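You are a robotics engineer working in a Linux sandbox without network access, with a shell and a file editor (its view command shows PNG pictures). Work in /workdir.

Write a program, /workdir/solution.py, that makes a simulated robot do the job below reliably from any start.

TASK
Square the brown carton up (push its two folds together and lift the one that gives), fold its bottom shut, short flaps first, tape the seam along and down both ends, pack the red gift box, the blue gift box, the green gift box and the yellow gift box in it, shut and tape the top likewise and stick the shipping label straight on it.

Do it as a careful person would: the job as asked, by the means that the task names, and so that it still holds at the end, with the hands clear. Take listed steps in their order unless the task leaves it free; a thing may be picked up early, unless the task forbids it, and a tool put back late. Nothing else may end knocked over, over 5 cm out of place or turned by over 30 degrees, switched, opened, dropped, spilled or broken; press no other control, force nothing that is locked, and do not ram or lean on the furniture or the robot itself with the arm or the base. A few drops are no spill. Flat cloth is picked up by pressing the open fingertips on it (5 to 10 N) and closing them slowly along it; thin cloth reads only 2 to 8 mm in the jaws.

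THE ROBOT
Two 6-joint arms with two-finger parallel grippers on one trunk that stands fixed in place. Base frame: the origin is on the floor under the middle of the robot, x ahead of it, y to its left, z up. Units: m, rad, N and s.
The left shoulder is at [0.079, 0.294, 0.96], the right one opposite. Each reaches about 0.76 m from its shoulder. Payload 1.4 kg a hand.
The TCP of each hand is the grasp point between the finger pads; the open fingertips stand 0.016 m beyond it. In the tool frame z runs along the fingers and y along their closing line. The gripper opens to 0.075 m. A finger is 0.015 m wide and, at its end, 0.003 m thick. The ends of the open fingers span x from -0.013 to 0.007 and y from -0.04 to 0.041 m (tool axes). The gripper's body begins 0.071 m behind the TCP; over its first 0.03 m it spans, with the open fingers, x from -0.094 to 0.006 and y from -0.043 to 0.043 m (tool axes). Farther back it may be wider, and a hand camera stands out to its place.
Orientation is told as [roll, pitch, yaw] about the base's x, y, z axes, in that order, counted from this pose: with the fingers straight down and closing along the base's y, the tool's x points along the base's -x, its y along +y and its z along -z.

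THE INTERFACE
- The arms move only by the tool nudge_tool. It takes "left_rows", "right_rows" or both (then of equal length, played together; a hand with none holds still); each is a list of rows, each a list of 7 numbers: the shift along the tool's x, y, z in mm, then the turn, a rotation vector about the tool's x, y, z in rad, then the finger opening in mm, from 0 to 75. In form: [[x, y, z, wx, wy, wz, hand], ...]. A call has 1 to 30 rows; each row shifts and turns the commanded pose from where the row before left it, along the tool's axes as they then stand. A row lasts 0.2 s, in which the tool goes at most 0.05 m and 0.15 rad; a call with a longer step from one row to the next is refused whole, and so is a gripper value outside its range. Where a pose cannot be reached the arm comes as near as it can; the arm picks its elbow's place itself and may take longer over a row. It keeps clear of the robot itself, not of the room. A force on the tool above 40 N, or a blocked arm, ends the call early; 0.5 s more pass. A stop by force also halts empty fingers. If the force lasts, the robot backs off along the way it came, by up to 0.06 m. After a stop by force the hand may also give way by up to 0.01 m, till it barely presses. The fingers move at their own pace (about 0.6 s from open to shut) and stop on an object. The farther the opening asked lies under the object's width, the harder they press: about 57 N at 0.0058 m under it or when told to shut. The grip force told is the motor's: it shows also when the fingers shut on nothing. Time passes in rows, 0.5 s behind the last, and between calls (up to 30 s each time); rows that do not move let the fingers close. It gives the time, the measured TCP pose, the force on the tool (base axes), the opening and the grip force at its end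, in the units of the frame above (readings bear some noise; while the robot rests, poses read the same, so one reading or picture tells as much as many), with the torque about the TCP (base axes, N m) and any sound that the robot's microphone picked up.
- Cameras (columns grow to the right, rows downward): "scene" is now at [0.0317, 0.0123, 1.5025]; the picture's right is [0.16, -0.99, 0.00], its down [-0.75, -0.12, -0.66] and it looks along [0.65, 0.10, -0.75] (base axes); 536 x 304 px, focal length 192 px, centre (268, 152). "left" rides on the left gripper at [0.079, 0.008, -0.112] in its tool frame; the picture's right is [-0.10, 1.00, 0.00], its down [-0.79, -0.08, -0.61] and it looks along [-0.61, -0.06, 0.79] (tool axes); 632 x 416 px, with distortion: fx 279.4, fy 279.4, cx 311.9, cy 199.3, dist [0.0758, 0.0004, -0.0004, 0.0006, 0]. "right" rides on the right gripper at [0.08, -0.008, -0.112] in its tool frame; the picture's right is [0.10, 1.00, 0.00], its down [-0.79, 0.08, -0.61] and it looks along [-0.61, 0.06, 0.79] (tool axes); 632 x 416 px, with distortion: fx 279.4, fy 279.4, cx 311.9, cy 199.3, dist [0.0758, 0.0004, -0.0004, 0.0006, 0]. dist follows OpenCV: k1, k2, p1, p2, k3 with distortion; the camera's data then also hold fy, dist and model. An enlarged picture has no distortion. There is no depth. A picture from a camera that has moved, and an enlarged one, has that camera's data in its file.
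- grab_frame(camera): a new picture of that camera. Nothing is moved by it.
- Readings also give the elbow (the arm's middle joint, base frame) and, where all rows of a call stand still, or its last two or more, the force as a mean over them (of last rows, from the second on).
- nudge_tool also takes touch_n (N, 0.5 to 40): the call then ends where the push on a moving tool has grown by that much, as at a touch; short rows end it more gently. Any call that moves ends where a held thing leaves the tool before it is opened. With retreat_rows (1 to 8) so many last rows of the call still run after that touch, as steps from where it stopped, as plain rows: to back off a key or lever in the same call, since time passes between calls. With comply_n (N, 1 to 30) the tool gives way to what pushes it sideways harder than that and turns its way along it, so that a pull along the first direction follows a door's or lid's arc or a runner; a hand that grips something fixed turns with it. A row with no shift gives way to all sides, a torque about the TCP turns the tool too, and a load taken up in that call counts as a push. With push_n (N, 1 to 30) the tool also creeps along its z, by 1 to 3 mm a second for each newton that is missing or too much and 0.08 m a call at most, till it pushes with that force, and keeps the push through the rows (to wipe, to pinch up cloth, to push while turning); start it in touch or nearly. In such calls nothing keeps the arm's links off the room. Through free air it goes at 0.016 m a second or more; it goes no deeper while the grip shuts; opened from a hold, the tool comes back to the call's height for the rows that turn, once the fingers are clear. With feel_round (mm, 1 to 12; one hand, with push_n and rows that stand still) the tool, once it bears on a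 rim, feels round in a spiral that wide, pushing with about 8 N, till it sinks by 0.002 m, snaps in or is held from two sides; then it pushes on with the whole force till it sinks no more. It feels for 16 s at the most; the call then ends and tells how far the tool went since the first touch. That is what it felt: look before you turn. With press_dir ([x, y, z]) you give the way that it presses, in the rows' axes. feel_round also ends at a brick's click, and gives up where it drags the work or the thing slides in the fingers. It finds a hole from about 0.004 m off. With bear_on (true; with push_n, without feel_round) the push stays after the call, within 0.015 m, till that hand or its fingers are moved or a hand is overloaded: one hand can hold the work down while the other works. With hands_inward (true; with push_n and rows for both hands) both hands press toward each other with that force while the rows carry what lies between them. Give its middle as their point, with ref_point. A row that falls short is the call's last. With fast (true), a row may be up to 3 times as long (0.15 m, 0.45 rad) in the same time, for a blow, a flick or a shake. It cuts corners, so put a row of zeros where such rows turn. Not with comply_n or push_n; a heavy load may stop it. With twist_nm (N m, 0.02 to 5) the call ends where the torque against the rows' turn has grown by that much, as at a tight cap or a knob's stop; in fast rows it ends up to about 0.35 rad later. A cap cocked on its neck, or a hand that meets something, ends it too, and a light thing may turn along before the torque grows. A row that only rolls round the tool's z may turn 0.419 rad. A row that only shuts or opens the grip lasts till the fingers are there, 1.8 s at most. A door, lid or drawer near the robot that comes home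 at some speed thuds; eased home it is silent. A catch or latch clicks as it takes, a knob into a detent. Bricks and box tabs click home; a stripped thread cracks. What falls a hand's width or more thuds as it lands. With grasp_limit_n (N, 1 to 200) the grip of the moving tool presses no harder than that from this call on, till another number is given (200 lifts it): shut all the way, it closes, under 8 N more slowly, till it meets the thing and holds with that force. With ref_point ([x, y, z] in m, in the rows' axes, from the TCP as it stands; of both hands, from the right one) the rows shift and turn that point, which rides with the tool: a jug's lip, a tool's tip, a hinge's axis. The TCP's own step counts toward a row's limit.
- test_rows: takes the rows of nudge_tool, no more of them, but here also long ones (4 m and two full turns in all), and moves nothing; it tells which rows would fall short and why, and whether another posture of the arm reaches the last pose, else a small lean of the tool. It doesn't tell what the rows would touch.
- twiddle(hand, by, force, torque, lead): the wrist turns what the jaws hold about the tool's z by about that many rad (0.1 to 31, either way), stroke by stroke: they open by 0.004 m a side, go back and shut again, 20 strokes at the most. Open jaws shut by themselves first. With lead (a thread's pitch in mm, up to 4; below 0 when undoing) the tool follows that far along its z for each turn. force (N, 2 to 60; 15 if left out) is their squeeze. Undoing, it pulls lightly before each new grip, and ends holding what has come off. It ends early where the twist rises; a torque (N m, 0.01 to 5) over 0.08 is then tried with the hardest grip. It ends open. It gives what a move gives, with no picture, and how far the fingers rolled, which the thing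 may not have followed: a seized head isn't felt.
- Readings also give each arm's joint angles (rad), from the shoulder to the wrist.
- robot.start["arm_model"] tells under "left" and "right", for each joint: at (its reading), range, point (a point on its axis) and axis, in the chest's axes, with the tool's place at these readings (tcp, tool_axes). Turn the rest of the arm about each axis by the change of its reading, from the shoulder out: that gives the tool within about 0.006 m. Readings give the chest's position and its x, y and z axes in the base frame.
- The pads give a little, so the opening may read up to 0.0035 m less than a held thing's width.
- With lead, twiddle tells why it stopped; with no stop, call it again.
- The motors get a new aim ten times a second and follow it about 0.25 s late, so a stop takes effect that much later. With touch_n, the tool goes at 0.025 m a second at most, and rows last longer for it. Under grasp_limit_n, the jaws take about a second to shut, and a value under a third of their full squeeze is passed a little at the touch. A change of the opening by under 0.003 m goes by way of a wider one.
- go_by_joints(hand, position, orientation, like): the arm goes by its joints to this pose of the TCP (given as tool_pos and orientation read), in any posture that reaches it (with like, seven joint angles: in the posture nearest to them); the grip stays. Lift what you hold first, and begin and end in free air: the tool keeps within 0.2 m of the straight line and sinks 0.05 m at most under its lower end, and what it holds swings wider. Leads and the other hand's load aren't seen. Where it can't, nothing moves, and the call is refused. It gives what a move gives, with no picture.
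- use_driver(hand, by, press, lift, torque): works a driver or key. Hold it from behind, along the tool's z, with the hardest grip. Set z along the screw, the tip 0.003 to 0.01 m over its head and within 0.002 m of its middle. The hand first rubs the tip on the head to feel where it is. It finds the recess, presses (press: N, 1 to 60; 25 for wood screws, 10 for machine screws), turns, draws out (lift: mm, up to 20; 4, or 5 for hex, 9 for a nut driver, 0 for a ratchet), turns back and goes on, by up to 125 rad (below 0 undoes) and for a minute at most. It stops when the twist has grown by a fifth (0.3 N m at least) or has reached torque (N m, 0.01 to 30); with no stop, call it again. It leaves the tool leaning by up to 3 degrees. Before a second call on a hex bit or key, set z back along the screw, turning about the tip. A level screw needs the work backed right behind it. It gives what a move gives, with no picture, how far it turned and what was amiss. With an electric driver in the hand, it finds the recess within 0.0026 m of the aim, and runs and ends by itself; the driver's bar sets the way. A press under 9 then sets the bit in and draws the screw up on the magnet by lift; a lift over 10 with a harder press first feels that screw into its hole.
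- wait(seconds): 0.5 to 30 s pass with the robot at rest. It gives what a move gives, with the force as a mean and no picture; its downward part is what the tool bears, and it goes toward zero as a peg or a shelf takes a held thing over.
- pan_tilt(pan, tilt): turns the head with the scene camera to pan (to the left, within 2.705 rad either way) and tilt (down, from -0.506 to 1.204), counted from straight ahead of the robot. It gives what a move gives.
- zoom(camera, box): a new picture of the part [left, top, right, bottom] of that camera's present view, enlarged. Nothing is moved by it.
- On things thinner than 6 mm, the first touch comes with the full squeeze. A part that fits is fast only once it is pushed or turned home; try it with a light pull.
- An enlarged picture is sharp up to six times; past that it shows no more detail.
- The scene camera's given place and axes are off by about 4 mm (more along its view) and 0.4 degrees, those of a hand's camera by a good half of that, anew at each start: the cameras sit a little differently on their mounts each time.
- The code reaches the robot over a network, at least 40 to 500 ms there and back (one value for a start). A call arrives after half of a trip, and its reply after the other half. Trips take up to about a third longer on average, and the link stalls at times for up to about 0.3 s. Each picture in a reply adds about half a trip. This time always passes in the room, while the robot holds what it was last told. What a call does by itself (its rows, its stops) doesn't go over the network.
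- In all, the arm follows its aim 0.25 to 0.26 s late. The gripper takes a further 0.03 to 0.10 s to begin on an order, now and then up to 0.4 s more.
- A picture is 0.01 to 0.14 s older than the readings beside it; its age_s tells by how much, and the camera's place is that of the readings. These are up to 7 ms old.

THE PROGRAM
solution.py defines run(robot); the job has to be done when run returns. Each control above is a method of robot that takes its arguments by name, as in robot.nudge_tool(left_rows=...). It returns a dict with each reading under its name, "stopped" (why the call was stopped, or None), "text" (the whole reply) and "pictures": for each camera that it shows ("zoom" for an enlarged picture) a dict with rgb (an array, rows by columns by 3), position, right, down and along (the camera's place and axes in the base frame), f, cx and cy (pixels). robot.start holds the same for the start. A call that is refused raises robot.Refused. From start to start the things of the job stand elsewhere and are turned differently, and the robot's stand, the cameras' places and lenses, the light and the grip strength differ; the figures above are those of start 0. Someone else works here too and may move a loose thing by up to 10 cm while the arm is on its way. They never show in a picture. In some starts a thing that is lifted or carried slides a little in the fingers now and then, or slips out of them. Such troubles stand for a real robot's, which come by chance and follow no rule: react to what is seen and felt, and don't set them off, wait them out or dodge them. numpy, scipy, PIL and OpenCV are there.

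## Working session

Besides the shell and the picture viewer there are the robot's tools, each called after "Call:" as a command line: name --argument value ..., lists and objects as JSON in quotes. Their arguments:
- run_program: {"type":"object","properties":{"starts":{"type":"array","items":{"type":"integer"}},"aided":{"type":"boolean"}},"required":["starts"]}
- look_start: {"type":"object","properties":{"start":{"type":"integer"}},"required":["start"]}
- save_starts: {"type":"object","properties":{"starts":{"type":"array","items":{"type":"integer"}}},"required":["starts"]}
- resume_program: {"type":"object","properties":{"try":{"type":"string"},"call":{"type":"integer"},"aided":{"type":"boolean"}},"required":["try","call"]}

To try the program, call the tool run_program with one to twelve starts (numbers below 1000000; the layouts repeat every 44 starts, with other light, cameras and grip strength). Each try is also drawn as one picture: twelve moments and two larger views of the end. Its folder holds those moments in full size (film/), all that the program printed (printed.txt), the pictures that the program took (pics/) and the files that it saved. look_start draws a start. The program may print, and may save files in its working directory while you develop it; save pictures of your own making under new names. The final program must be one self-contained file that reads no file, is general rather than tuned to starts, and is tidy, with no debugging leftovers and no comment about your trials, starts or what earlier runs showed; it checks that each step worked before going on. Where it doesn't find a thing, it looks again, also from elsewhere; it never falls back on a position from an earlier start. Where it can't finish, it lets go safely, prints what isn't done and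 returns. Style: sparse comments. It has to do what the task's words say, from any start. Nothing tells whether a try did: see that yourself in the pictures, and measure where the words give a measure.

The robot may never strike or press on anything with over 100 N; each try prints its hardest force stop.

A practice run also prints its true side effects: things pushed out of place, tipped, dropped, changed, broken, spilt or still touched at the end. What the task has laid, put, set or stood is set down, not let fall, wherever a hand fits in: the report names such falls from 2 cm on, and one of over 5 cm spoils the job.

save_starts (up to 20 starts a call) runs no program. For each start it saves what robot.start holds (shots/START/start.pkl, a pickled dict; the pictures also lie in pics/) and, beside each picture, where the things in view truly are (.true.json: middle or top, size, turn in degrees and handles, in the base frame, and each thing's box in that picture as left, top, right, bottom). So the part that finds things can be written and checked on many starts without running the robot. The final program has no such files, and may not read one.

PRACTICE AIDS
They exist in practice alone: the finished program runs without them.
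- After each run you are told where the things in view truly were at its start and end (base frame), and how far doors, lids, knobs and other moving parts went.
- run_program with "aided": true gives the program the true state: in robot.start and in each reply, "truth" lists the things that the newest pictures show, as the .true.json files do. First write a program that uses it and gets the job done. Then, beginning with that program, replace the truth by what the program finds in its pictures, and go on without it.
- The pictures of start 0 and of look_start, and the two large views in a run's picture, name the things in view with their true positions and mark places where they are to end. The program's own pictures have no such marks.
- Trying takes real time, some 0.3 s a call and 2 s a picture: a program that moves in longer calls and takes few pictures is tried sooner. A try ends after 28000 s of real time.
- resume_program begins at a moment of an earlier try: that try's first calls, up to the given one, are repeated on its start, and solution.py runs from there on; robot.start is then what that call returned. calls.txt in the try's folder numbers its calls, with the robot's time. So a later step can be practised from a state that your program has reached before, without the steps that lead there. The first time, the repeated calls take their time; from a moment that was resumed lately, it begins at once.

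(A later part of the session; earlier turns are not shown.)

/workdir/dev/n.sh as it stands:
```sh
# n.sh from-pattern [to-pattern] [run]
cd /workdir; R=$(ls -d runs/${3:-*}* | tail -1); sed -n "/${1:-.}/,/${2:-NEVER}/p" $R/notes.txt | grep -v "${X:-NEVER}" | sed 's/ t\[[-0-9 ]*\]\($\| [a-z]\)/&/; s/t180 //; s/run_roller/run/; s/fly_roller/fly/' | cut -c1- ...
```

Call:
run_program --starts '[0,2,3,5,11,13,16,18]' --aided true

```text
start 0: the program ran to its end; ended at 638 s after 278 calls; force stops 0; side effects: none; picture: runs/047_start0/film.png
truly, at the start (base frame, m): brown carton middle [0.473, 0.026, 0.742], turned -83.0 degrees; red gift box middle [0.431, 0.24, 0.756], turned -108.0 degrees; brown carton inside top [0.433, 0.021, 0.818], turned -83.0 degrees; blue gift box middle [0.441, 0.378, 0.756], turned 86.0 degrees; green gift box middle [0.575, 0.186, 0.756], turned 89.0 degrees; yellow gift box middle [0.538, 0.314, 0.756], turned -4.0 degrees; shipping label middle [0.743, -0.279, 0.815], turned -99.0 degrees; brown carton front bottom flap middle [0.389, 0.016, 0.742], turned to 0.0 degrees (shut 90.0, open 0.0); brown carton back bottom flap middle [0.407, -0.133, 0.751], turned to 0.0 degrees (shut 90.0, open 0.0); brown carton left bottom flap middle [0.389, 0.051, 0.748], turned to 0.0 degrees (shut 90.0, open 0.0); brown carton left wall middle [0.469, 0.061, 0.748], turned to 2.0 degrees (shut 90.0, open 0.0); brown carton back wall middle [0.49, -0.123, 0.751], turned to 178.0 degrees (shut 90.0, open 0.0); brown carton left top flap middle [0.548, 0.07, 0.748], turned to 0.0 degrees (shut 90.0, open 0.0); brown carton front top flap middle [0.556, 0.036, 0.742], turned to 0.0 degrees (shut 90.0, open 0.0); brown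 carton back top flap middle [0.573, -0.113, 0.751], turned to 0.0 degrees (shut 90.0, open 0.0)
truly, at the end (base frame, m): brown carton middle [0.345, 0.051, 0.788], turned 88.0 degrees; red gift box middle [0.451, -0.005, 0.763], turned -179.0 degrees; blue gift box middle [0.441, 0.378, 0.756], turned 86.0 degrees; green gift box middle [0.575, 0.186, 0.756], turned 89.0 degrees; yellow gift box middle [0.538, 0.314, 0.756], turned -4.0 degrees; shipping label middle [0.743, -0.279, 0.815], turned -99.0 degrees; brown carton right top flap middle [0.426, 0.162, 0.868], turned to 0.6 degrees (shut 90.0, open 0.0); brown carton front top flap middle [0.35, 0.051, 0.872], turned to 6.6 degrees (shut 90.0, open 0.0); brown carton right wall middle [0.426, 0.162, 0.788], turned to 88.7 degrees (shut 90.0, open 0.0); brown carton left top flap middle [0.419, -0.061, 0.868], turned to 0.3 degrees (shut 90.0, open 0.0)
truly, parts that move: brown carton front bottom flap turns from 90 (shut) to 0 (open) degrees: 0 at the start, -1.5 to 90.3 on the way, 90.1 at the end; brown carton back bottom flap turns from 90 (shut) to 0 (open) degrees: 0 at the start, -0.1 to 90.3 on the way, 89.8 at the end; brown carton left bottom flap turns from 90 (shut) to 0 (open) degrees: 0 at the start, 0 to 137.4 on the way, 89.8 at the end; brown carton left wall turns from 90 (shut) to 0 (open) degrees: 2 at the start, 2 to 135 on the way, 88.7 at the end; brown carton back wall turns from 90 (shut) to 0 (open) degrees: 178 at the start, 45 to 178 on the way, 91.3 at the end; brown carton left top flap turns from 90 (shut) to 0 (open) degrees: 0 at the start, 0 to 0.3 on the way, 0.3 at the end; brown carton front top flap turns from 90 (shut) to 0 (open) degrees: 0 at the start, -3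 to 21.5 on the way, 6.6 at the end; brown carton back top flap turns from 90 (shut) to 0 (open) degrees: 0 at the start, -2.3 to 17.9 on the way, 3.9 at the end
FAILED blue the blue gift box does not go into the carton

start 2: the program ran to its end; ended at 604 s after 254 calls; force stops 0; side effects: parcel left bottom is still touched; parcel gun is still touched; parcel front bottom is still touched; picture: runs/047_start2/film.png
truly, at the start (base frame, m): brown carton middle [0.36, 0.085, 0.742], turned -90.0 degrees; red gift box middle [0.539, 0.101, 0.756], turned 111.0 degrees; brown carton inside top [0.32, 0.085, 0.818], turned -90.0 degrees; blue gift box middle [0.543, 0.271, 0.756], turned -169.0 degrees; green gift box middle [0.304, 0.26, 0.756], turned -80.0 degrees; yellow gift box middle [0.408, 0.466, 0.756], turned -123.0 degrees; shipping label middle [0.58, -0.27, 0.815], turned -90.0 degrees; red tape gun middle [0.384, -0.381, 0.769], turned 10.0 degrees; brown carton left bottom flap middle [0.28, 0.12, 0.748], turned to 0.0 degrees (shut 90.0, open 0.0); brown carton left wall middle [0.36, 0.12, 0.748], turned to 2.0 degrees (shut 90.0, open 0.0); brown carton front bottom flap middle [0.276, 0.085, 0.742], turned to 0.0 degrees (shut 90.0, open 0.0); brown carton left top flap middle [0.44, 0.12, 0.748], turned to 0.0 degrees (shut 90.0, open 0.0); brown carton front top flap middle [0.444, 0.085, 0.742], turned to 0.0 degrees (shut 90.0, open 0.0); brown carton right bottom flap middle [0.28, -0.1, 0.744], turned to -0.0 degrees (shut 90.0, open 0.0); brown carton right wall middle [0.36, -0.1, 0.744], turned to 2.0 degrees (shut 90.0, open 0.0); label feeder middle [0.606, -0.27, 0.777], turned -90.0 degrees
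truly, at the end (base frame, m): brown carton middle [0.331, 0.145, 0.858], turned -163.0 degrees; red gift box middle [0.553, 0.398, 0.756], turned 90.0 degrees; brown carton inside top [0.353, 0.072, 0.899], turned -163.0 degrees; blue gift box middle [0.283, 0.517, 0.756], turned -90.0 degrees; green gift box middle [0.556, 0.519, 0.756], turned 180.0 degrees; yellow gift box middle [0.408, 0.466, 0.756], turned -123.0 degrees; shipping label middle [0.58, -0.27, 0.815], turned -90.0 degrees; brown carton left bottom flap middle [0.429, 0.094, 0.892], turned to 105.1 degrees (shut 90.0, open 0.0); red tape gun middle [0.161, 0.005, 0.973], turned 14.0 degrees; brown carton front bottom flap middle [0.342, 0.109, 0.905], turned to 90.3 degrees (shut 90.0, open 0.0); brown carton back bottom flap middle [0.382, 0.003, 0.945], turned to 1.2 degrees (shut 90.0, open 0.0); brown carton back wall middle [0.382, 0.0, 0.861], turned to 87.6 degrees (shut 90.0, open 0.0); brown carton right bottom flap middle [0.286, 0.053, 0.902], turned to 90.0 degrees (shut 90.0, open 0.0); brown carton left top flap middle [0.464, 0.104, 0.78], turned to 0.2 degrees (shut 90.0, open 0.0); brown carton back top flap middle [0.381, 0.003, 0.778], turned to 7.3 degrees (shut 90.0, open 0.0); brown carton front top flap middle [0.334, 0.133, 0.776], turned to 16.5 degrees (shut 90.0, open 0.0)
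truly, parts that move: brown carton left bottom flap turns from 90 (shut) to 0 (open) degrees: 0 at the start, 0 to 138 on the way, 105.1 at the end; brown carton left wall turns from 90 (shut) to 0 (open) degrees: 2 at the start, 2 to 135 on the way, 92.4 at the end; brown carton front bottom flap turns from 90 (shut) to 0 (open) degrees: 0 at the start, -1.4 to 90.9 on the way, 90.3 at the end; brown carton left top flap turns from 90 (shut) to 0 (open) degrees: 0 at the start, 0 to 0.2 on the way, 0.2 at the end; brown carton front top flap turns from 90 (shut) to 0 (open) degrees: 0 at the start, -0.4 to 18.5 on the way, 16.5 at the end; brown carton right bottom flap turns from 90 (shut) to 0 (open) degrees: -0 at the start, -0 to 134.1 on the way, 90 at the end; brown carton right wall turns from 90 (shut) to 0 (open) degrees: 2 at the start, 2 to 135 on the way, 88 at the end; brown carton back bottom flap turns from 90 (shut) to 0 (open) degrees: 0 at the start, -2.4 to 5.5 on the way, 1.2 at the end
FAILED tape the right hand cannot reach its work

start 3: the program ran to its end; ended at 726 s after 340 calls; force stops 0; side effects: none; picture: runs/047_start3/film.png
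truly, at the start (base frame, m): red gift box middle [0.39, 0.347, 0.756], turned -70.0 degrees; brown carton inside top [0.47, -0.015, 0.818], turned -90.0 degrees; blue gift box middle [0.49, 0.346, 0.756], turned -169.0 degrees; green gift box middle [0.702, 0.083, 0.756], turned 136.0 degrees; yellow gift box middle [0.57, 0.179, 0.756], turned -36.0 degrees; shipping label middle [0.73, -0.37, 0.815], turned -90.0 degrees; brown carton left bottom flap middle [0.43, 0.02, 0.748], turned to 0.0 degrees (shut 90.0, open 0.0); brown carton back bottom flap middle [0.426, -0.165, 0.751], turned to 0.0 degrees (shut 90.0, open 0.0); brown carton front bottom flap middle [0.426, -0.015, 0.742], turned to 0.0 degrees (shut 90.0, open 0.0); brown carton right bottom flap middle [0.43, -0.2, 0.744], turned to -0.0 degrees (shut 90.0, open 0.0); brown carton left wall middle [0.51, 0.02, 0.748], turned to 2.0 degrees (shut 90.0, open 0.0); brown carton back wall middle [0.51, -0.165, 0.751], turned to 178.0 degrees (shut 90.0, open 0.0); brown carton left top flap middle [0.59, 0.02, 0.748], turned to 0.0 degrees (shut 90.0, open 0.0); brown carton front top flap middle [0.594, -0.015, 0.742], turned to 0.0 degrees (shut 90.0, open 0.0); brown carton back top flap middle [0.594, -0.165, 0.751], turned to 0.0 degrees (shut 90.0, open 0.0)
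truly, at the end (base frame, m): brown carton middle [0.323, 0.051, 0.788], turned 92.0 degrees; red gift box middle [0.442, -0.01, 0.763], turned 174.0 degrees; blue gift box middle [0.372, -0.008, 0.763], turned -178.0 degrees; green gift box middle [0.499, 0.439, 0.756], turned -179.0 degrees; yellow gift box middle [0.388, 0.452, 0.756], turned -90.0 degrees; shipping label middle [0.73, -0.37, 0.815], turned -90.0 degrees; brown carton right top flap middle [0.396, 0.166, 0.868], turned to -0.0 degrees (shut 90.0, open 0.0); brown carton front top flap middle [0.326, 0.051, 0.871], turned to 3.7 degrees (shut 90.0, open 0.0); brown carton right wall middle [0.396, 0.166, 0.788], turned to 90.0 degrees (shut 90.0, open 0.0); brown carton left top flap middle [0.405, -0.059, 0.867], turned to -1.5 degrees (shut 90.0, open 0.0)
truly, parts that move: brown carton left bottom flap turns from 90 (shut) to 0 (open) degrees: 0 at the start, 0 to 132.5 on the way, 89.8 at the end; brown carton back bottom flap turns from 90 (shut) to 0 (open) degrees: 0 at the start, 0 to 90.3 on the way, 89.9 at the end; brown carton front bottom flap turns from 90 (shut) to 0 (open) degrees: 0 at the start, -1.5 to 90.3 on the way, 90.1 at the end; brown carton right bottom flap turns from 90 (shut) to 0 (open) degrees: -0 at the start, -0 to 132.4 on the way, 89.9 at the end; brown carton left wall turns from 90 (shut) to 0 (open) degrees: 2 at the start, 2 to 135 on the way, 90 at the end; brown carton back wall turns from 90 (shut) to 0 (open) degrees: 178 at the start, 45 to 178 on the way, 90 at the end; brown carton left top flap turns from 90 (shut) to 0 (open) degrees: 0 at the start, -1.5 to 0.5 on the way, -1.5 at the end; brown carton front top flap turns from 90 (shut) to 0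 (open) degrees: 0 at the start, -2 to 17.1 on the way, 3.7 at the end
FAILED blue the blue gift box is not to be seen

start 5: the program ran to its end; ended at 796 s after 356 calls; force stops 1, the hardest at 40 N; side effects: none; picture: runs/047_start5/film.png
truly, at the start (base frame, m): brown carton middle [0.389, 0.022, 0.742], turned -85.0 degrees; red gift box middle [0.498, 0.183, 0.756], turned 2.0 degrees; brown carton inside top [0.349, 0.019, 0.818], turned -85.0 degrees; blue gift box middle [0.66, 0.092, 0.756], turned -35.0 degrees; green gift box middle [0.607, 0.224, 0.756], turned -79.0 degrees; yellow gift box middle [0.428, 0.386, 0.756], turned 111.0 degrees; shipping label middle [0.634, -0.301, 0.815], turned -62.0 degrees; brown carton back bottom flap middle [0.319, -0.135, 0.751], turned to 0.0 degrees (shut 90.0, open 0.0); brown carton back wall middle [0.403, -0.127, 0.751], turned to 178.0 degrees (shut 90.0, open 0.0); brown carton front bottom flap middle [0.305, 0.015, 0.742], turned to 0.0 degrees (shut 90.0, open 0.0); brown carton left bottom flap middle [0.306, 0.05, 0.748], turned to 0.0 degrees (shut 90.0, open 0.0); brown carton back top flap middle [0.486, -0.119, 0.751], turned to 0.0 degrees (shut 90.0, open 0.0); brown carton left wall middle [0.386, 0.057, 0.748], turned to 2.0 degrees (shut 90.0, open 0.0); brown carton front top flap middle [0.472, 0.03, 0.742], turned to 0.0 degrees (shut 90.0, open 0.0); brown carton left top flap middle [0.465, 0.064, 0.748], turned to 0.0 degrees (shut 90.0, open 0.0); label feeder middle [0.657, -0.289, 0.777], turned -62.0 degrees
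truly, at the end (base frame, m): brown carton middle [0.299, 0.044, 0.788], turned 90.0 degrees; red gift box middle [0.417, -0.022, 0.763], turned -5.0 degrees; brown carton inside top [0.376, 0.044, 0.748], turned 90.0 degrees; blue gift box middle [0.345, -0.019, 0.763], turned -2.0 degrees; green gift box middle [0.542, 0.33, 0.756], turned -150.0 degrees; yellow gift box middle [0.428, 0.386, 0.756], turned 111.0 degrees; shipping label middle [0.634, -0.301, 0.815], turned -62.0 degrees; brown carton right top flap middle [0.376, 0.157, 0.868], turned to -1.2 degrees (shut 90.0, open 0.0); brown carton right wall middle [0.376, 0.156, 0.788], turned to 89.4 degrees (shut 90.0, open 0.0); brown carton front top flap middle [0.298, 0.044, 0.872], turned to -1.5 degrees (shut 90.0, open 0.0); brown carton left top flap middle [0.376, -0.068, 0.867], turned to -1.4 degrees (shut 90.0, open 0.0); brown carton back top flap middle [0.453, 0.045, 0.871], turned to 0.1 degrees (shut 90.0, open 0.0)
truly, parts that move: brown carton back bottom flap turns from 90 (shut) to 0 (open) degrees: 0 at the start, 0 to 90.3 on the way, 89.8 at the end; brown carton back wall turns from 90 (shut) to 0 (open) degrees: 178 at the start, 45 to 178 on the way, 90.6 at the end; brown carton front bottom flap turns from 90 (shut) to 0 (open) degrees: 0 at the start, -1.6 to 90.3 on the way, 90.1 at the end; brown carton left bottom flap turns from 90 (shut) to 0 (open) degrees: 0 at the start, 0 to 138.8 on the way, 89.8 at the end; brown carton back top flap turns from 90 (shut) to 0 (open) degrees: 0 at the start, -2.2 to 2 on the way, 0.1 at the end; brown carton left wall turns from 90 (shut) to 0 (open) degrees: 2 at the start, 2 to 135 on the way, 89.4 at the end; brown carton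 front top flap turns from 90 (shut) to 0 (open) degrees: 0 at the start, -3.9 to 3.4 on the way, -1.5 at the end; brown carton left top flap turns from 90 (shut) to 0 (open) degrees: 0 at the start, -1.7 to 0.3 on the way, -1.4 at the end
FAILED blue the blue gift box is not to be seen

start 11: the program ran to its end; ended at 675 s after 325 calls; force stops 0; side effects: none; picture: runs/047_start11/film.png
truly, at the start (base frame, m): brown carton middle [0.419, 0.139, 0.742], turned -79.0 degrees; red gift box middle [0.342, 0.477, 0.756], turned 157.0 degrees; brown carton inside top [0.381, 0.132, 0.818], turned -79.0 degrees; blue gift box middle [0.198, 0.501, 0.756], turned 155.0 degrees; green gift box middle [0.359, 0.362, 0.756], turned 118.0 degrees; yellow gift box middle [0.518, 0.314, 0.756], turned 89.0 degrees; shipping label middle [0.555, -0.182, 0.815], turned -108.0 degrees; brown carton back bottom flap middle [0.365, -0.024, 0.751], turned to 0.0 degrees (shut 90.0, open 0.0); brown carton front bottom flap middle [0.337, 0.124, 0.742], turned to 0.0 degrees (shut 90.0, open 0.0); brown carton left bottom flap middle [0.334, 0.159, 0.748], turned to 0.0 degrees (shut 90.0, open 0.0); brown carton back wall middle [0.447, -0.008, 0.751], turned to 178.0 degrees (shut 90.0, open 0.0); brown carton left wall middle [0.413, 0.174, 0.748], turned to 2.0 degrees (shut 90.0, open 0.0); brown carton back top flap middle [0.53, 0.008, 0.751], turned to 0.0 degrees (shut 90.0, open 0.0); brown carton front top flap middle [0.502, 0.155, 0.742], turned to 0.0 degrees (shut 90.0, open 0.0); brown carton left top flap middle [0.491, 0.189, 0.748], turned to 0.0 degrees (shut 90.0, open 0.0); label feeder middle [0.58, -0.19, 0.777], turned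 -108.0 degrees
truly, at the end (base frame, m): brown carton middle [0.31, 0.056, 0.788], turned 89.0 degrees; red gift box middle [0.415, -0.001, 0.763], turned -1.0 degrees; blue gift box middle [0.198, 0.501, 0.756], turned 155.0 degrees; green gift box middle [0.47, 0.444, 0.756], turned 91.0 degrees; yellow gift box middle [0.293, 0.445, 0.756], turned 91.0 degrees; shipping label middle [0.555, -0.182, 0.815], turned -108.0 degrees; brown carton right top flap middle [0.388, 0.167, 0.867], turned to -0.5 degrees (shut 90.0, open 0.0); red tape gun middle [0.348, -0.361, 0.769], turned 1.0 degrees; brown carton front top flap middle [0.309, 0.056, 0.872], turned to -0.5 degrees (shut 90.0, open 0.0); brown carton right wall middle [0.388, 0.166, 0.788], turned to 90.6 degrees (shut 90.0, open 0.0); brown carton left top flap middle [0.385, -0.058, 0.867], turned to -1.5 degrees (shut 90.0, open 0.0)
truly, parts that move: brown carton back bottom flap turns from 90 (shut) to 0 (open) degrees: 0 at the start, -2.3 to 90.3 on the way, 89.9 at the end; brown carton front bottom flap turns from 90 (shut) to 0 (open) degrees: 0 at the start, -3.8 to 90.3 on the way, 90.2 at the end; brown carton left bottom flap turns from 90 (shut) to 0 (open) degrees: 0 at the start, 0 to 138.7 on the way, 89.9 at the end; brown carton back wall turns from 90 (shut) to 0 (open) degrees: 178 at the start, 45 to 178 on the way, 89.4 at the end; brown carton left wall turns from 90 (shut) to 0 (open) degrees: 2 at the start, 2 to 135 on the way, 90.6 at the end; brown carton back top flap turns from 90 (shut) to 0 (open) degrees: 0 at the start, -4 to 11.3 on the way, -0.2 at the end; brown carton front top flap turns from 90 (shut) to 0 (open) degrees: 0 at the start, -1.5 to 6.8 on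 the way, -0.5 at the end; brown carton left top flap turns from 90 (shut) to 0 (open) degrees: 0 at the start, -1.8 to 1.8 on the way, -1.5 at the end
FAILED blue the blue gift box does not go into the carton

start 13: the program ran to its end; ended at 441 s after 204 calls; force stops 0; side effects: parcel back is still touched; parcel front bottom is still touched; picture: runs/047_start13/film.png
truly, at the start (base frame, m): brown carton middle [0.322, -0.05, 0.742], turned -84.0 degrees; red gift box middle [0.496, -0.046, 0.756], turned 135.0 degrees; brown carton inside top [0.282, -0.054, 0.818], turned -84.0 degrees; blue gift box middle [0.364, 0.355, 0.756], turned -178.0 degrees; green gift box middle [0.253, 0.146, 0.756], turned -178.0 degrees; yellow gift box middle [0.399, 0.221, 0.756], turned -74.0 degrees; shipping label middle [0.633, -0.345, 0.815], turned -125.0 degrees; brown carton left wall middle [0.318, -0.015, 0.748], turned to 2.0 degrees (shut 90.0, open 0.0); brown carton back wall middle [0.337, -0.199, 0.751], turned to 178.0 degrees (shut 90.0, open 0.0); brown carton front bottom flap middle [0.238, -0.058, 0.742], turned to 0.0 degrees (shut 90.0, open 0.0); brown carton left bottom flap middle [0.239, -0.023, 0.748], turned to 0.0 degrees (shut 90.0, open 0.0); brown carton back bottom flap middle [0.253, -0.207, 0.751], turned to 0.0 degrees (shut 90.0, open 0.0); brown carton front top flap middle [0.405, -0.042, 0.742], turned to 0.0 degrees (shut 90.0, open 0.0); brown carton left top flap middle [0.398, -0.007, 0.748], turned to 0.0 degrees (shut 90.0, open 0.0); brown carton back top flap middle [0.42, -0.191, 0.751], turned to 0.0 degrees (shut 90.0, open 0.0); leaflet middle [0.681, -0.019, 0.873], turned -85.0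 degrees
truly, at the end (base frame, m): brown carton middle [0.387, 0.095, 0.861], turned -165.0 degrees; red gift box middle [0.548, 0.29, 0.756], turned 30.0 degrees; brown carton inside top [0.407, 0.02, 0.899], turned -165.0 degrees; blue gift box middle [0.364, 0.355, 0.756], turned -178.0 degrees; green gift box middle [0.284, 0.272, 0.756], turned -91.0 degrees; yellow gift box middle [0.537, 0.392, 0.756], turned -151.0 degrees; brown carton back wall middle [0.428, -0.053, 0.857], turned to 89.8 degrees (shut 90.0, open 0.0); brown carton front bottom flap middle [0.39, 0.084, 0.944], turned to 13.6 degrees (shut 90.0, open 0.0); brown carton back bottom flap middle [0.428, -0.056, 0.941], turned to -0.9 degrees (shut 90.0, open 0.0); brown carton right bottom flap middle [0.336, 0.0, 0.908], turned to 79.1 degrees (shut 90.0, open 0.0); brown carton back top flap middle [0.424, -0.039, 0.776], turned to 18.8 degrees (shut 90.0, open 0.0); brown carton left bottom flap middle [0.48, 0.039, 0.91], turned to 76.5 degrees (shut 90.0, open 0.0); brown carton left wall middle [0.515, 0.05, 0.859], turned to 90.2 degrees (shut 90.0, open 0.0); brown carton right wall middle [0.299, -0.009, 0.859], turned to 90.2 degrees (shut 90.0, open 0.0); brown carton left top flap middle [0.513, 0.052, 0.779], turned to 2.2 degrees (shut 90.0, open 0.0); brown carton right top flap middle [0.298, -0.007, 0.779], turned to -1.0 degrees (shut 90.0, open 0.0)
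truly, parts that move: brown carton left wall turns from 90 (shut) to 0 (open) degrees: 2 at the start, 2 to 135 on the way, 90.2 at the end; brown carton back wall turns from 90 (shut) to 0 (open) degrees: 178 at the start, 45 to 178 on the way, 89.8 at the end; brown carton front bottom flap turns from 90 (shut) to 0 (open) degrees: 0 at the start, 0 to 13.6 on the way, 13.6 at the end; brown carton left bottom flap turns from 90 (shut) to 0 (open) degrees: 0 at the start, 0 to 131.9 on the way, 76.5 at the end; brown carton back bottom flap turns from 90 (shut) to 0 (open) degrees: 0 at the start, -4.2 to 8.7 on the way, -0.9 at the end; brown carton front top flap turns from 90 (shut) to 0 (open) degrees: 0 at the start, -0.8 to 1.5 on the way, 1.4 at the end; brown carton left top flap turns from 90 (shut) to 0 (open) degrees: 0 at the start, 0 to 2.2 on the way, 2.2 at the end; brown carton back top flap turns from 90 (shut) to 0 (open) degrees: 0 at the start, -1 to 18.8 on the way, 18.8 at the end
FAILED long a long flap does not fold

start 16: the program ran to its end; ended at 342 s after 192 calls; force stops 0; side effects: parcel right is still touched; parcel left is still touched; picture: runs/047_start16/film.png
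truly, at the start (base frame, m): brown carton middle [0.374, 0.057, 0.742], turned -14.0 degrees; red gift box middle [0.616, 0.304, 0.756], turned -86.0 degrees; brown carton inside top [0.364, 0.019, 0.818], turned -14.0 degrees; blue gift box middle [0.339, 0.305, 0.756], turned 81.0 degrees; green gift box middle [0.501, 0.222, 0.756], turned -14.0 degrees; yellow gift box middle [0.52, 0.392, 0.756], turned 78.0 degrees; shipping label middle [0.717, -0.185, 0.815], turned -100.0 degrees; brown carton left bottom flap middle [0.32, -0.011, 0.748], turned to 0.0 degrees (shut 90.0, open 0.0); brown carton front bottom flap middle [0.353, -0.024, 0.742], turned to 0.0 degrees (shut 90.0, open 0.0); brown carton left wall middle [0.34, 0.066, 0.748], turned to 2.0 degrees (shut 90.0, open 0.0); brown carton left top flap middle [0.36, 0.144, 0.748], turned to 0.0 degrees (shut 90.0, open 0.0); brown carton front top flap middle [0.395, 0.139, 0.742], turned to 0.0 degrees (shut 90.0, open 0.0); brown carton back bottom flap middle [0.499, -0.061, 0.751], turned to 0.0 degrees (shut 90.0, open 0.0); brown carton back wall middle [0.519, 0.02, 0.751], turned to 178.0 degrees (shut 90.0, open 0.0); brown carton back top flap middle [0.54, 0.101, 0.751], turned to 0.0 degrees (shut 90.0, open 0.0); red tape gun middle [0.493, -0.259, 0.769], turned 25.0 degrees
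truly, at the end (base frame, m): brown carton middle [0.413, 0.164, 0.743], turned -92.0 degrees; red gift box middle [0.541, 0.416, 0.756], turned -90.0 degrees; blue gift box middle [0.526, 0.52, 0.756], turned 91.0 degrees; green gift box middle [0.3, 0.41, 0.756], turned -90.0 degrees; yellow gift box middle [0.301, 0.513, 0.756], turned 90.0 degrees; shipping label middle [0.717, -0.185, 0.815], turned -100.0 degrees; brown carton left wall middle [0.417, 0.279, 0.821], turned to 92.4 degrees (shut 90.0, open 0.0); brown carton right wall middle [0.409, 0.055, 0.819], turned to 92.4 degrees (shut 90.0, open 0.0); brown carton left bottom flap middle [0.337, 0.281, 0.821], turned to 0.0 degrees (shut 90.0, open 0.0); brown carton left top flap middle [0.497, 0.276, 0.821], turned to 0.3 degrees (shut 90.0, open 0.0); brown carton right bottom flap middle [0.329, 0.058, 0.818], turned to 0.0 degrees (shut 90.0, open 0.0); brown carton right top flap middle [0.489, 0.052, 0.819], turned to 0.0 degrees (shut 90.0, open 0.0); brown carton back wall middle [0.413, 0.169, 0.897], turned to 87.6 degrees (shut 90.0, open 0.0); brown carton front bottom flap middle [0.329, 0.167, 0.743], turned to 0.2 degrees (shut 90.0, open 0.0); brown carton back bottom flap middle [0.329, 0.172, 0.896], turned to 0.4 degrees (shut 90.0, open 0.0); brown carton back top flap middle [0.497, 0.166, 0.897], turned to 0.0 degrees (shut 90.0, open 0.0)
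truly, parts that move: brown carton left bottom flap turns from 90 (shut) to 0 (open) degrees: 0 at the start, 0 to 0 on the way, 0 at the end; brown carton front bottom flap turns from 90 (shut) to 0 (open) degrees: 0 at the start, 0 to 0.2 on the way, 0.2 at the end; brown carton left wall turns from 90 (shut) to 0 (open) degrees: 2 at the start, 2 to 92.4 on the way, 92.4 at the end; brown carton left top flap turns from 90 (shut) to 0 (open) degrees: 0 at the start, 0 to 0.4 on the way, 0.3 at the end; brown carton front top flap turns from 90 (shut) to 0 (open) degrees: 0 at the start, 0 to 0 on the way, 0 at the end; brown carton back bottom flap turns from 90 (shut) to 0 (open) degrees: 0 at the start, 0 to 0.5 on the way, 0.4 at the end; brown carton back wall turns from 90 (shut) to 0 (open) degrees: 178 at the start, 87.6 to 178 on the way, 87.6 at the end; brown carton back top flap turns from 90 (shut) to 0 (open) degrees: 0 at the start, 0 to 0 on the way, 0 at the end
FAILED square the left hand cannot reach its work

start 18: the program ran to its end; ended at 220 s after 128 calls; force stops 0; side effects: none; picture: runs/047_start18/film.png
truly, at the start (base frame, m): brown carton middle [0.439, -0.082, 0.742], turned -66.0 degrees; red gift box middle [0.575, 0.373, 0.756], turned 149.0 degrees; brown carton inside top [0.403, -0.097, 0.818], turned -66.0 degrees; blue gift box middle [0.401, 0.245, 0.756], turned 33.0 degrees; green gift box middle [0.677, 0.068, 0.756], turned 125.0 degrees; yellow gift box middle [0.508, 0.123, 0.756], turned -36.0 degrees; shipping label middle [0.749, -0.417, 0.815], turned -74.0 degrees; brown carton front bottom flap middle [0.362, -0.115, 0.742], turned to 0.0 degrees (shut 90.0, open 0.0);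 brown carton left bottom flap middle [0.352, -0.082, 0.748], turned to 0.0 degrees (shut 90.0, open 0.0); brown carton back bottom flap middle [0.422, -0.252, 0.751], turned to 0.0 degrees (shut 90.0, open 0.0); brown carton left wall middle [0.425, -0.049, 0.748], turned to 2.0 degrees (shut 90.0, open 0.0); brown carton back wall middle [0.499, -0.219, 0.751], turned to 178.0 degrees (shut 90.0, open 0.0); brown carton front top flap middle [0.516, -0.048, 0.742], turned to 0.0 degrees (shut 90.0, open 0.0); brown carton left top flap middle [0.498, -0.017, 0.748], turned to 0.0 degrees (shut 90.0, open 0.0); brown carton back top flap middle [0.576, -0.185, 0.751], turned to 0.0 degrees (shut 90.0, open 0.0); red tape gun middle [0.518, -0.532, 0.769], turned -3.0 degrees
truly, at the end (base frame, m): brown carton middle [0.439, -0.082, 0.742], turned -66.0 degrees; red gift box middle [0.533, 0.403, 0.756], turned 89.0 degrees; brown carton inside top [0.403, -0.097, 0.818], turned -66.0 degrees; blue gift box middle [0.344, 0.406, 0.756], turned 90.0 degrees; green gift box middle [0.677, 0.068, 0.756], turned 125.0 degrees; yellow gift box middle [0.339, 0.298, 0.756], turned -90.0 degrees; shipping label middle [0.749, -0.417, 0.815], turned -74.0 degrees; brown carton left top flap middle [0.498, -0.017, 0.748], turned to 0.0 degrees (shut 90.0, open 0.0); leaflet middle [0.854, 0.043, 0.873], turned -91.0 degrees; brown carton front top flap middle [0.516, -0.048, 0.742], turned to 0.0 degrees (shut 90.0, open 0.0); brown carton left wall middle [0.425, -0.049, 0.748], turned to 2.0 degrees (shut 90.0, open 0.0); brown carton back top flap middle [0.576, -0.185, 0.751], turned to 0.0 degrees (shut 90.0, open 0.0); brown carton back wall middle [0.499, -0.219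, 0.751], turned to 178.0 degrees (shut 90.0, open 0.0); brown carton left bottom flap middle [0.352, -0.082, 0.748], turned to 0.0 degrees (shut 90.0, open 0.0); brown carton front bottom flap middle [0.362, -0.115, 0.742], turned to 0.0 degrees (shut 90.0, open 0.0); brown carton back bottom flap middle [0.422, -0.252, 0.751], turned to 0.0 degrees (shut 90.0, open 0.0)
truly, parts that move: brown carton front bottom flap turns from 90 (shut) to 0 (open) degrees: 0 at the start, 0 to 0 on the way, 0 at the end; brown carton left bottom flap turns from 90 (shut) to 0 (open) degrees: 0 at the start, 0 to 0 on the way, 0 at the end; brown carton back bottom flap turns from 90 (shut) to 0 (open) degrees: 0 at the start, 0 to 0 on the way, 0 at the end; brown carton left wall turns from 90 (shut) to 0 (open) degrees: 2 at the start, 2 to 2 on the way, 2 at the end; brown carton back wall turns from 90 (shut) to 0 (open) degrees: 178 at the start, 178 to 178 on the way, 178 at the end; brown carton front top flap turns from 90 (shut) to 0 (open) degrees: 0 at the start, 0 to 0 on the way, 0 at the end; brown carton left top flap turns from 90 (shut) to 0 (open) degrees: 0 at the start, 0 to 0 on the way, 0 at the end; brown carton back top flap turns from 90 (shut) to 0 (open) degrees: 0 at the start, 0 to 0 on the way, 0 at the end
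FAILED clear the left hand cannot reach its work
```

```bash
cd /workdir; for s in 0 2 3 5 11 13 16 18; do echo "-- $s"; grep -E "^==|RIPS|   >" runs/047_start$s/notes.txt | sed 's/^== [0-9]* //' | cut -c1-110 | tr '\n' ';'; echo; done; W=150 bash dev/n.sh "== 5" NEVER 047_start2 | head -48
```

```text
-- 0
survey @0 0s;clear @67 123s;square @68 124s;roll @96 200s;short @106 226s;wedge @113 249s;long @124 278s;tape @147 343s;  RIPS 2 12 (3, True);over @214 494s;across @235 552s;red @244 578s;blue @264 621s;
-- 2
survey @0 0s;clear @67 125s;square @111 233s;roll @150 331s;short @160 358s;wedge @167 382s;long @180 417s;tape @203 485s;
-- 3
survey @0 0s;clear @65 109s;square @81 143s;roll @130 270s;short @140 294s;wedge @147 316s;long @160 345s;tape @183 406s;  RIPS 3 11 (2, True);over @250 546s;across @271 600s;red @280 624s;blue @300 664s;
-- 5
survey @0 0s;clear @66 119s;square @117 242s;roll @146 316s;short @156 341s;wedge @163 364s;long @176 395s;tape @199 458s;  RIPS 2 11 (3, True);   > right hand out of reach, approached as far as the arm can: row 1 (row 1: the arm can't take that pose fro;   > stopped in row 3 (right hand): the force on the tool passed its limit at 40 N (the readings are from afte;over @267 607s;across @288 664s;red @297 688s;blue @317 733s;
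-- 11
survey @0 0s;clear @70 111s;square @97 165s;roll @125 235s;short @135 258s;wedge @142 280s;long @156 312s;tape @179 372s;  RIPS 3 12 (3, True);over @247 510s;across @268 564s;red @277 588s;blue @296 626s;
-- 13
survey @0 0s;clear @66 107s;   > stopped in row 1 (left hand): the held thing left the tool; the commanded pose is now the measured one;square @118 223s;roll @156 313s;short @166 338s;wedge @173 360s;long @186 392s;
-- 16
survey @0 0s;clear @66 103s;   > stopped in row 4 (left hand): the held thing left the tool; the commanded pose is now the measured one;square @139 246s;
-- 18
survey @0 0s;clear @66 91s;   > stopped in row 3 (left hand): the held thing left the tool; the commanded pose is now the measured one;
== 5 wedge @167 382s
 #168 turn_for_taping:1240 l(424 188 993) e(1 -1 -7) F(-2 -1 -1) w0 r(421 -113 999) e(3 -1 -1) F(0 0 -2) w0 B(426 37 861) y90 w89 b[83 80 0 0]
 #169 park:828 r(345 -361 1162) e(-0 -1 -3) F(1 1 2) w0 B(426 37 861) y90 w89 b[83 80 0 0]
   box True (423 37 861) 90 c89 (80 0 79 1) | B(426 37 861) y90 w89 b[83 80 0 0]
 #171 turn_for_taping:1243 l(381 29 1004) e(5 -7 3) F(-4 3 -3) w45 B(426 37 861) y90 w89 b[83 80 0 0]
 #172 turn_for_taping:1244 l(375 36 910) e(-0 -0 -3) F(-1 2 -2) w45 B(426 37 861) y90 w89 b[83 80 -0 0]
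 #173 turn_for_taping:1245 l(375 36 910) e(-0 -0 -3) F(-2 2 -2) w66 B(426 36 861) y90 w89 b[83 80 -0 0]
 #174 turn_for_taping:1246 l(375 36 892) e(-1 -1 3) F(1 0 7) w64 B(426 36 861) y90 w89 b[94 94 -1 0]
 #175 turn_for_taping:1247 l(375 36 892) e(-1 -0 3) F(1 -1 11) w61 B(426 36 861) y90 w89 b[89 88 -1 0]
 #176 turn_for_taping:1253 l(379 39 879) e(-7 3 -10) F(-0 -1 0) w62 B(401 -5 872) y19 t174 w90 b[106 96 -1 0]
   box True (410 -2 861) 19 c89 (90 0 90 -0) | B(401 -5 872) y19 t174 w90 b[106 96 -1 0]
 #178 turn_for_taping:1253 l(375 32 879) e(-3 3 -10) F(1 0 -1) w62 B(392 -12 872) y17 t174 w90 b[106 97 -1 0]
   box True (401 -10 861) 17 c89 (90 0 90 -0) | B(392 -12 872) y17 t174 w90 b[106 97 -1 0]
== 6 long @180 417s
 #181 fold_long_flaps:1281 r(434 -125 999) e(-1 -3 -8) F(-2 0 -2) w0 B(392 -12 872) y17 t174 w90 b[106 97 -1 0]
 #182 fold_long_flap:1271 r(419 -76 995) e(-1 -6 -5) F(2 -3 1) w0 B(392 -12 872) y17 t175 w90 b[104 97 -1 6]
 #183 fold_long_flap:1272 r(417 -84 942) e(-2 -14 -40) F(0 -1 -0) w0 B(390 -8 870) y17 t175 w89 b[105 96 -1 2]
 #184 fold_long_flap:1273 r(415 -50 919) e(12 -34 -38) F(1 -9 3) w0 B(382 22 871) y20 t175 w90 b[104 95 -1 2]
 #185 fold_long_flaps:1283 l(370 45 878) e(-8 16 -11) F(-0 1 -0) w40 B(373 43 861) y15 w88 b[83 80 -1 -2]
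 #186 fold_long_flaps:1284 l(393 35 1008) e(5 -1 2) F(-3 2 -2) w50 B(373 57 861) y15 w87 b[82 79 -1 -1]
 #187 fold_long_flaps:1285 l(338 91 1002) e(-1 -2 -5) F(2 -1 1) w0 B(373 57 861) y15 w87 b[82 79 -1 -1]
 #189 fold_long_flap:1273 r(392 -9 883) e(-6 -11 -26) F(-1 -1 2) w0 B(371 70 861) y15 w87 b[82 79 -1 -1]
 #190 fold_long_flaps:1287 r(467 -27 970) e(2 2 3) F(-4 -0 -1) w0 B(372 70 861) y15 w87 b[82 79 -1 -1]
 #191 fold_long_flaps:1288 r(448 -46 870) e(-16 -19 -42) F(1 -0 2) w0 B(371 71 861) y16 w87 b[82 79 -1 -1]
   box True (372 60 861) 11 c92 (90 -3 82 91) | B(371 71 861) y16 w87 b[82 79 -1 -1]
 #193 fold_long_flap:1271 l(329 113 997) e(-1 -2 -3) F(-2 -2 -1) w0 B(371 71 861) y16 w87 b[82 79 -1 -1]
 #194 fold_long_flap:1272 l(325 116 974) e(-5 1 -8) F(0 -0 10) w0 B(371 71 861) y16 w87 b[82 79 -0 -1]
 #196 fold_long_flap:1273 l(351 36 921) e(6 -6 9) F(-0 -1 6) w0 B(379 55 868) y15 t172 w89 b[89 89 79 -1] t[- -0 - 7]
 #197 fold_long_flaps:1292 l(339 61 971) e(-2 -2 -4) F(-0 -1 -3) w0 B(387 24 861) y15 w89 b[87 84 37 -1] t[0 - - 8]
 #198 fold_long_flaps:1293 l(363 55 981) e(-4 -4 -5) F(2 -1 1) w75 B(387 24 861) y15 w89 b[87 84 37 -1] t[0 - - 8]
 #199 fold_long_flaps:1294 l(361 59 911) e(-6 0 -5) F(0 -1 11) w75 B(381 43 863) y14 t178 w88 b[90 90 90 -1] t[- - 11 8]
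 #200 fold_long_flaps:1295 r(407 -116 961) e(1 -3 -5) F(-1 0 -2) w0 B(380 46 865) y15 t176 w87 b[90 92 90 2] t[- -0 10 -]
 #201 park:828 r(346 -360 1166) e(0 0 2) F(1 1 -3) w0 B(380 45 865) y15 t176 w87 b[90 92 90 1] t[- -0 10 -]
   box True (381 40 861) 15 c91 (90 90 90 88) | B(380 45 865) y15 t176 w87 b[90 92 90 1] t[- -0 10 -]
== 7 tape @203 485s
   found tape gun (381 -379 769) 10
 #205 take_gun:1321 r(344 -402 827) e(-1 2 -2) F(-0 0 0) w60 B(380 45 865) y15 t176 w87 b[90 92 90 1] t[- -0 10 -]
 #207 take_gun:1323 r(342 -403 747) e(-3 2 -2) F(-2 0 -1) w60 B(379 47 865) y14 t176 w87 b[90 - 90 1] t[0 - 10 8]
 #208 take_gun:1324 r(347 -405 749) e(2 -0 -0) F(1 0 -0) w60 B(379 47 865) y14 t176 w87 b[90 - 90 1] t[0 - 10 8]
 #209 take_gun:1325 r(347 -405 749) e(2 -1 0) F(1 -1 -0) w22 B(379 47 865) y14 t176 w87 b[90 - 90 1] t[0 - 10 8]
 #210 take_gun:1327 r(530 -405 867) e(1 -1 -2) F(0 -0 -7) w22 B(379 46 865) y14 t176 w87 b[90 - 90 1] t[0 - 10 8]
 #213 tape_seam:1439 r(523 71 944) e(-3 -7 -12) F(-2 -0 -5) w22 B(380 46 865) y14 t176 w87 b[90 - 90 1] t[0 - 10 8]
 #215 fly:1393 (-144 -0 -36) p75 d(0 0) T(-140 8 -44) B(380 45 865) y14 t176 w87 b[90 92 90 1] t[- - 10 -]
 #216 bear_down:1396 l(365 63 910) e(-2 3 -7) F(-2 -2 10) w75 B(380 46 864) y14 t176 w87 b[90 92 90 1] t[- - 11 -]
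 #217 run:1382 (-117 3 -55) p78 d(0 0) T(-125 8 -64) B(374 45 863) y13 t177 w87 b[90 92 90 1] t[- - 12 -]
 #218 run:1382 (-113 2 -43) p78 d(7 -1) T(-123 8 -47) B(374 45 863) y13 t177 w87 b[90 92 90 1] t[- - 12 -]
 #219 run:1382 (-112 2 -31) p77 d(11 -2) T(-125 9 -36) B(374 45 863) y13 t177 w87 b[90 92 90 1] t[- - 12 -]
 #220 run:1382 (-111 2 -15) p77 d(12 -2) T(-125 9 -18) B(374 45 863) y13 t177 w87 b[90 92 90 1] t[- - 12 -]
```

```bash
cd /workdir && for s in 13 0 3 5 11; do echo "-- $s"; X="park\|:1240\|:1243" W=140 bash dev/n.sh "== 5" "fold_long_flap:1273" 047_start$s | sed 's/turn_for_taping/t/; s/fold_long_flaps\?/f/; s/ t\[.*//' | grep -v "^==\|:1281\|:1271" | sed 's/| B.*//'; done
```

```text
-- 13
   box True (403 2 861) 88 c91 (79 1 79 -1) 
 #178 t:1244 l(356 4 909) e(2 0 -4) F(-0 -1 0) w44 B(406 -1 861) y88 w91 b[79 78 0 0]
 #179 t:1245 l(356 3 909) e(2 0 -4) F(1 0 -1) w66 B(406 0 861) y88 w90 b[79 78 0 0]
 #180 t:1246 l(356 3 886) e(1 0 -3) F(1 -0 1) w63 B(405 0 862) y88 w90 b[96 96 0 0]
 #181 t:1247 l(354 5 877) e(-0 2 -12) F(0 -0 0) w62 B(403 2 867) y89 t179 w90 b[102 103 -0 0]
 #182 t:1253 l(381 41 878) e(-5 5 -11) F(-0 0 -1) w61 B(397 -3 874) y19 t173 w90 b[99 105 -0 0]
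   box True (390 -2 861) 20 c90 (90 0 86 -6) 
 #184 t:1253 l(393 33 879) e(-5 5 -10) F(-1 1 -1) w61 B(406 -13 875) y16 t173 w90 b[99 105 -0 0]
   box True (399 -11 861) 17 c90 (90 -0 86 -6) 
 #189 f:1272 r(417 -86 942) e(1 -14 -40) F(-0 -1 2) w0 B(406 -1 875) y14 t173 w88 b[107 99 -0 2]
 #190 f:1273 r(416 -52 921) e(15 -34 -36) F(2 -10 4) w0 B(402 28 874) y18 t174 w88 b[105 94 -0 2]
-- 0
   box True (428 -24 861) 87 c91 (80 1 80 -0) 
 #118 t:1244 l(379 -20 910) e(-1 2 -3) F(-0 0 -1) w45 B(430 -22 861) y88 w91 b[82 80 0 0]
 #119 t:1245 l(379 -20 910) e(-1 2 -3) F(2 -2 3) w65 B(430 -20 861) y87 w91 b[82 80 0 0]
 #120 t:1246 l(379 -19 895) e(-1 3 6) F(3 -2 9) w63 B(430 -20 862) y87 w91 b[93 90 -0 0]
 #121 t:1247 l(379 -19 895) e(-1 3 6) F(2 -2 13) w63 B(430 -20 862) y87 w91 b[93 90 -0 0]
 #122 t:1253 l(379 38 879) e(-7 2 -10) F(-1 0 -1) w61 B(398 -8 865) y19 t177 w91 b[103 94 -1 0]
   box True (403 -11 861) 18 c90 (90 -0 94 3) 
 #127 f:1272 r(430 -73 982) e(8 -2 -0) F(1 0 11) w0 B(401 -7 863) y19 t179 w91 b[100 94 -1 -0]
 #128 f:1273 r(418 -26 967) e(13 -8 10) F(1 -8 10) w0 B(402 -3 861) y19 w91 b[99 94 -1 36]
-- 3
   box True (425 -20 861) 88 c90 (79 -0 79 0) 
 #152 t:1244 l(375 -15 913) e(-2 3 -0) F(-1 1 -0) w45 B(423 -15 861) y88 w90 b[79 79 0 0]
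 #153 t:1245 l(375 -15 913) e(-2 3 -0) F(-2 2 -2) w66 B(423 -13 861) y88 w90 b[79 79 0 0]
 #154 t:1246 l(375 -15 895) e(-2 3 6) F(2 -1 8) w63 B(423 -14 861) y88 w90 b[92 93 0 0]
 #155 t:1247 l(375 -15 895) e(-2 3 6) F(2 -2 13) w60 B(423 -14 861) y88 w90 b[82 82 0 0]
 #156 t:1253 l(377 37 893) e(-9 1 4) F(-1 0 5) w60 B(393 -5 861) y21 w90 b[84 83 -2 0]
   box True (396 -9 861) 20 c90 (90 -0 85 0) 
 #158 t:1253 l(382 37 894) e(-9 1 5) F(-2 1 6) w60 B(397 -5 861) y18 w90 b[83 82 -2 0]
   box True (400 -10 861) 17 c90 (90 -0 85 1) 
 #163 f:1272 r(414 -73 981) e(-4 -3 -1) F(-2 -1 12) w0 B(397 -5 861) y18 w90 b[83 82 -2 2]
 #164 f:1273 r(405 -22 972) e(3 -6 15) F(-1 -6 12) w0 B(396 -1 861) y17 w90 b[84 82 -2 25]
-- 5
   box True (424 -16 861) 89 c90 (79 -1 79 1) 
 #168 t:1244 l(376 -13 909) e(-1 3 -4) F(-0 -0 3) w46 B(425 -14 861) y89 w90 b[83 76 -0 0]
 #169 t:1245 l(375 -13 909) e(-1 2 -4) F(-1 1 1) w65 B(425 -14 861) y89 w88 b[83 76 -0 0]
 #170 t:1246 l(375 -14 908) e(-1 2 19) F(2 -3 14) w65 B(425 -14 861) y89 w88 b[83 75 -1 0]
 #171 t:1247 l(375 -13 908) e(-1 2 19) F(2 -1 15) w62 B(425 -15 861) y89 w89 b[83 75 -1 0]
 #172 t:1253 l(379 37 878) e(-7 1 -11) F(-1 -1 0) w62 B(395 -5 865) y19 t178 w90 b[106 92 -1 0]
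   box True (397 -8 861) 20 c90 (90 0 95 2) 
 #174 t:1253 l(383 35 877) e(-8 1 -12) F(-0 -2 -1) w62 B(396 -7 864) y17 t179 w90 b[106 92 -1 0]
   box True (396 -10 861) 17 c90 (90 0 94 2) 
 #179 f:1272 r(419 -74 978) e(4 -3 -4) F(-1 -1 10) w0 B(398 -6 861) y17 w90 b[104 92 -1 0]
 #180 f:1273 r(407 -30 969) e(8 -13 12) F(-2 -11 12) w0 B(398 0 861) y17 w90 b[104 91 -1 29]
-- 11
   box True (393 49 861) 106 c88 (80 -1 79 -1) 
 #147 t:1244 l(345 39 906) e(-1 3 -7) F(-1 1 -2) w46 B(395 54 861) y106 w87 b[83 79 -2 -2]
 #148 t:1245 l(346 38 907) e(-1 3 -6) F(-2 1 3) w64 B(395 55 861) y106 w88 b[82 77 -2 -1]
 #149 t:1246 l(349 34 889) e(2 -2 0) F(-1 2 1) w66 B(396 55 872) y109 t174 w89 b[108 96 -2 -1]
 #150 t:1247 l(344 38 878) e(-3 2 -11) F(-0 1 1) w61 B(393 58 862) y109 w89 b[101 98 -2 -1]
 #152 t:1253 l(380 40 879) e(-6 4 -10) F(-1 1 -1) w61 B(399 1 861) y21 w89 b[101 96 -2 -1]
   box True (396 -4 861) 21 c89 (90 0 94 -0) 
 #154 t:1253 l(388 35 880) e(-5 5 -9) F(-1 1 -0) w61 B(404 -5 862) y17 w88 b[101 95 -2 -1]
   box True (401 -10 861) 17 c89 (90 -2 94 -0) 
 #159 f:1272 r(411 -67 979) e(-8 2 -3) F(-2 -2 13) w0 B(404 -5 861) y17 w88 b[100 95 -1 3]
 #160 f:1273 r(404 -31 973) e(1 -15 16) F(-4 -15 15) w0 B(405 7 861) y16 w89 b[100 94 -1 22]
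```

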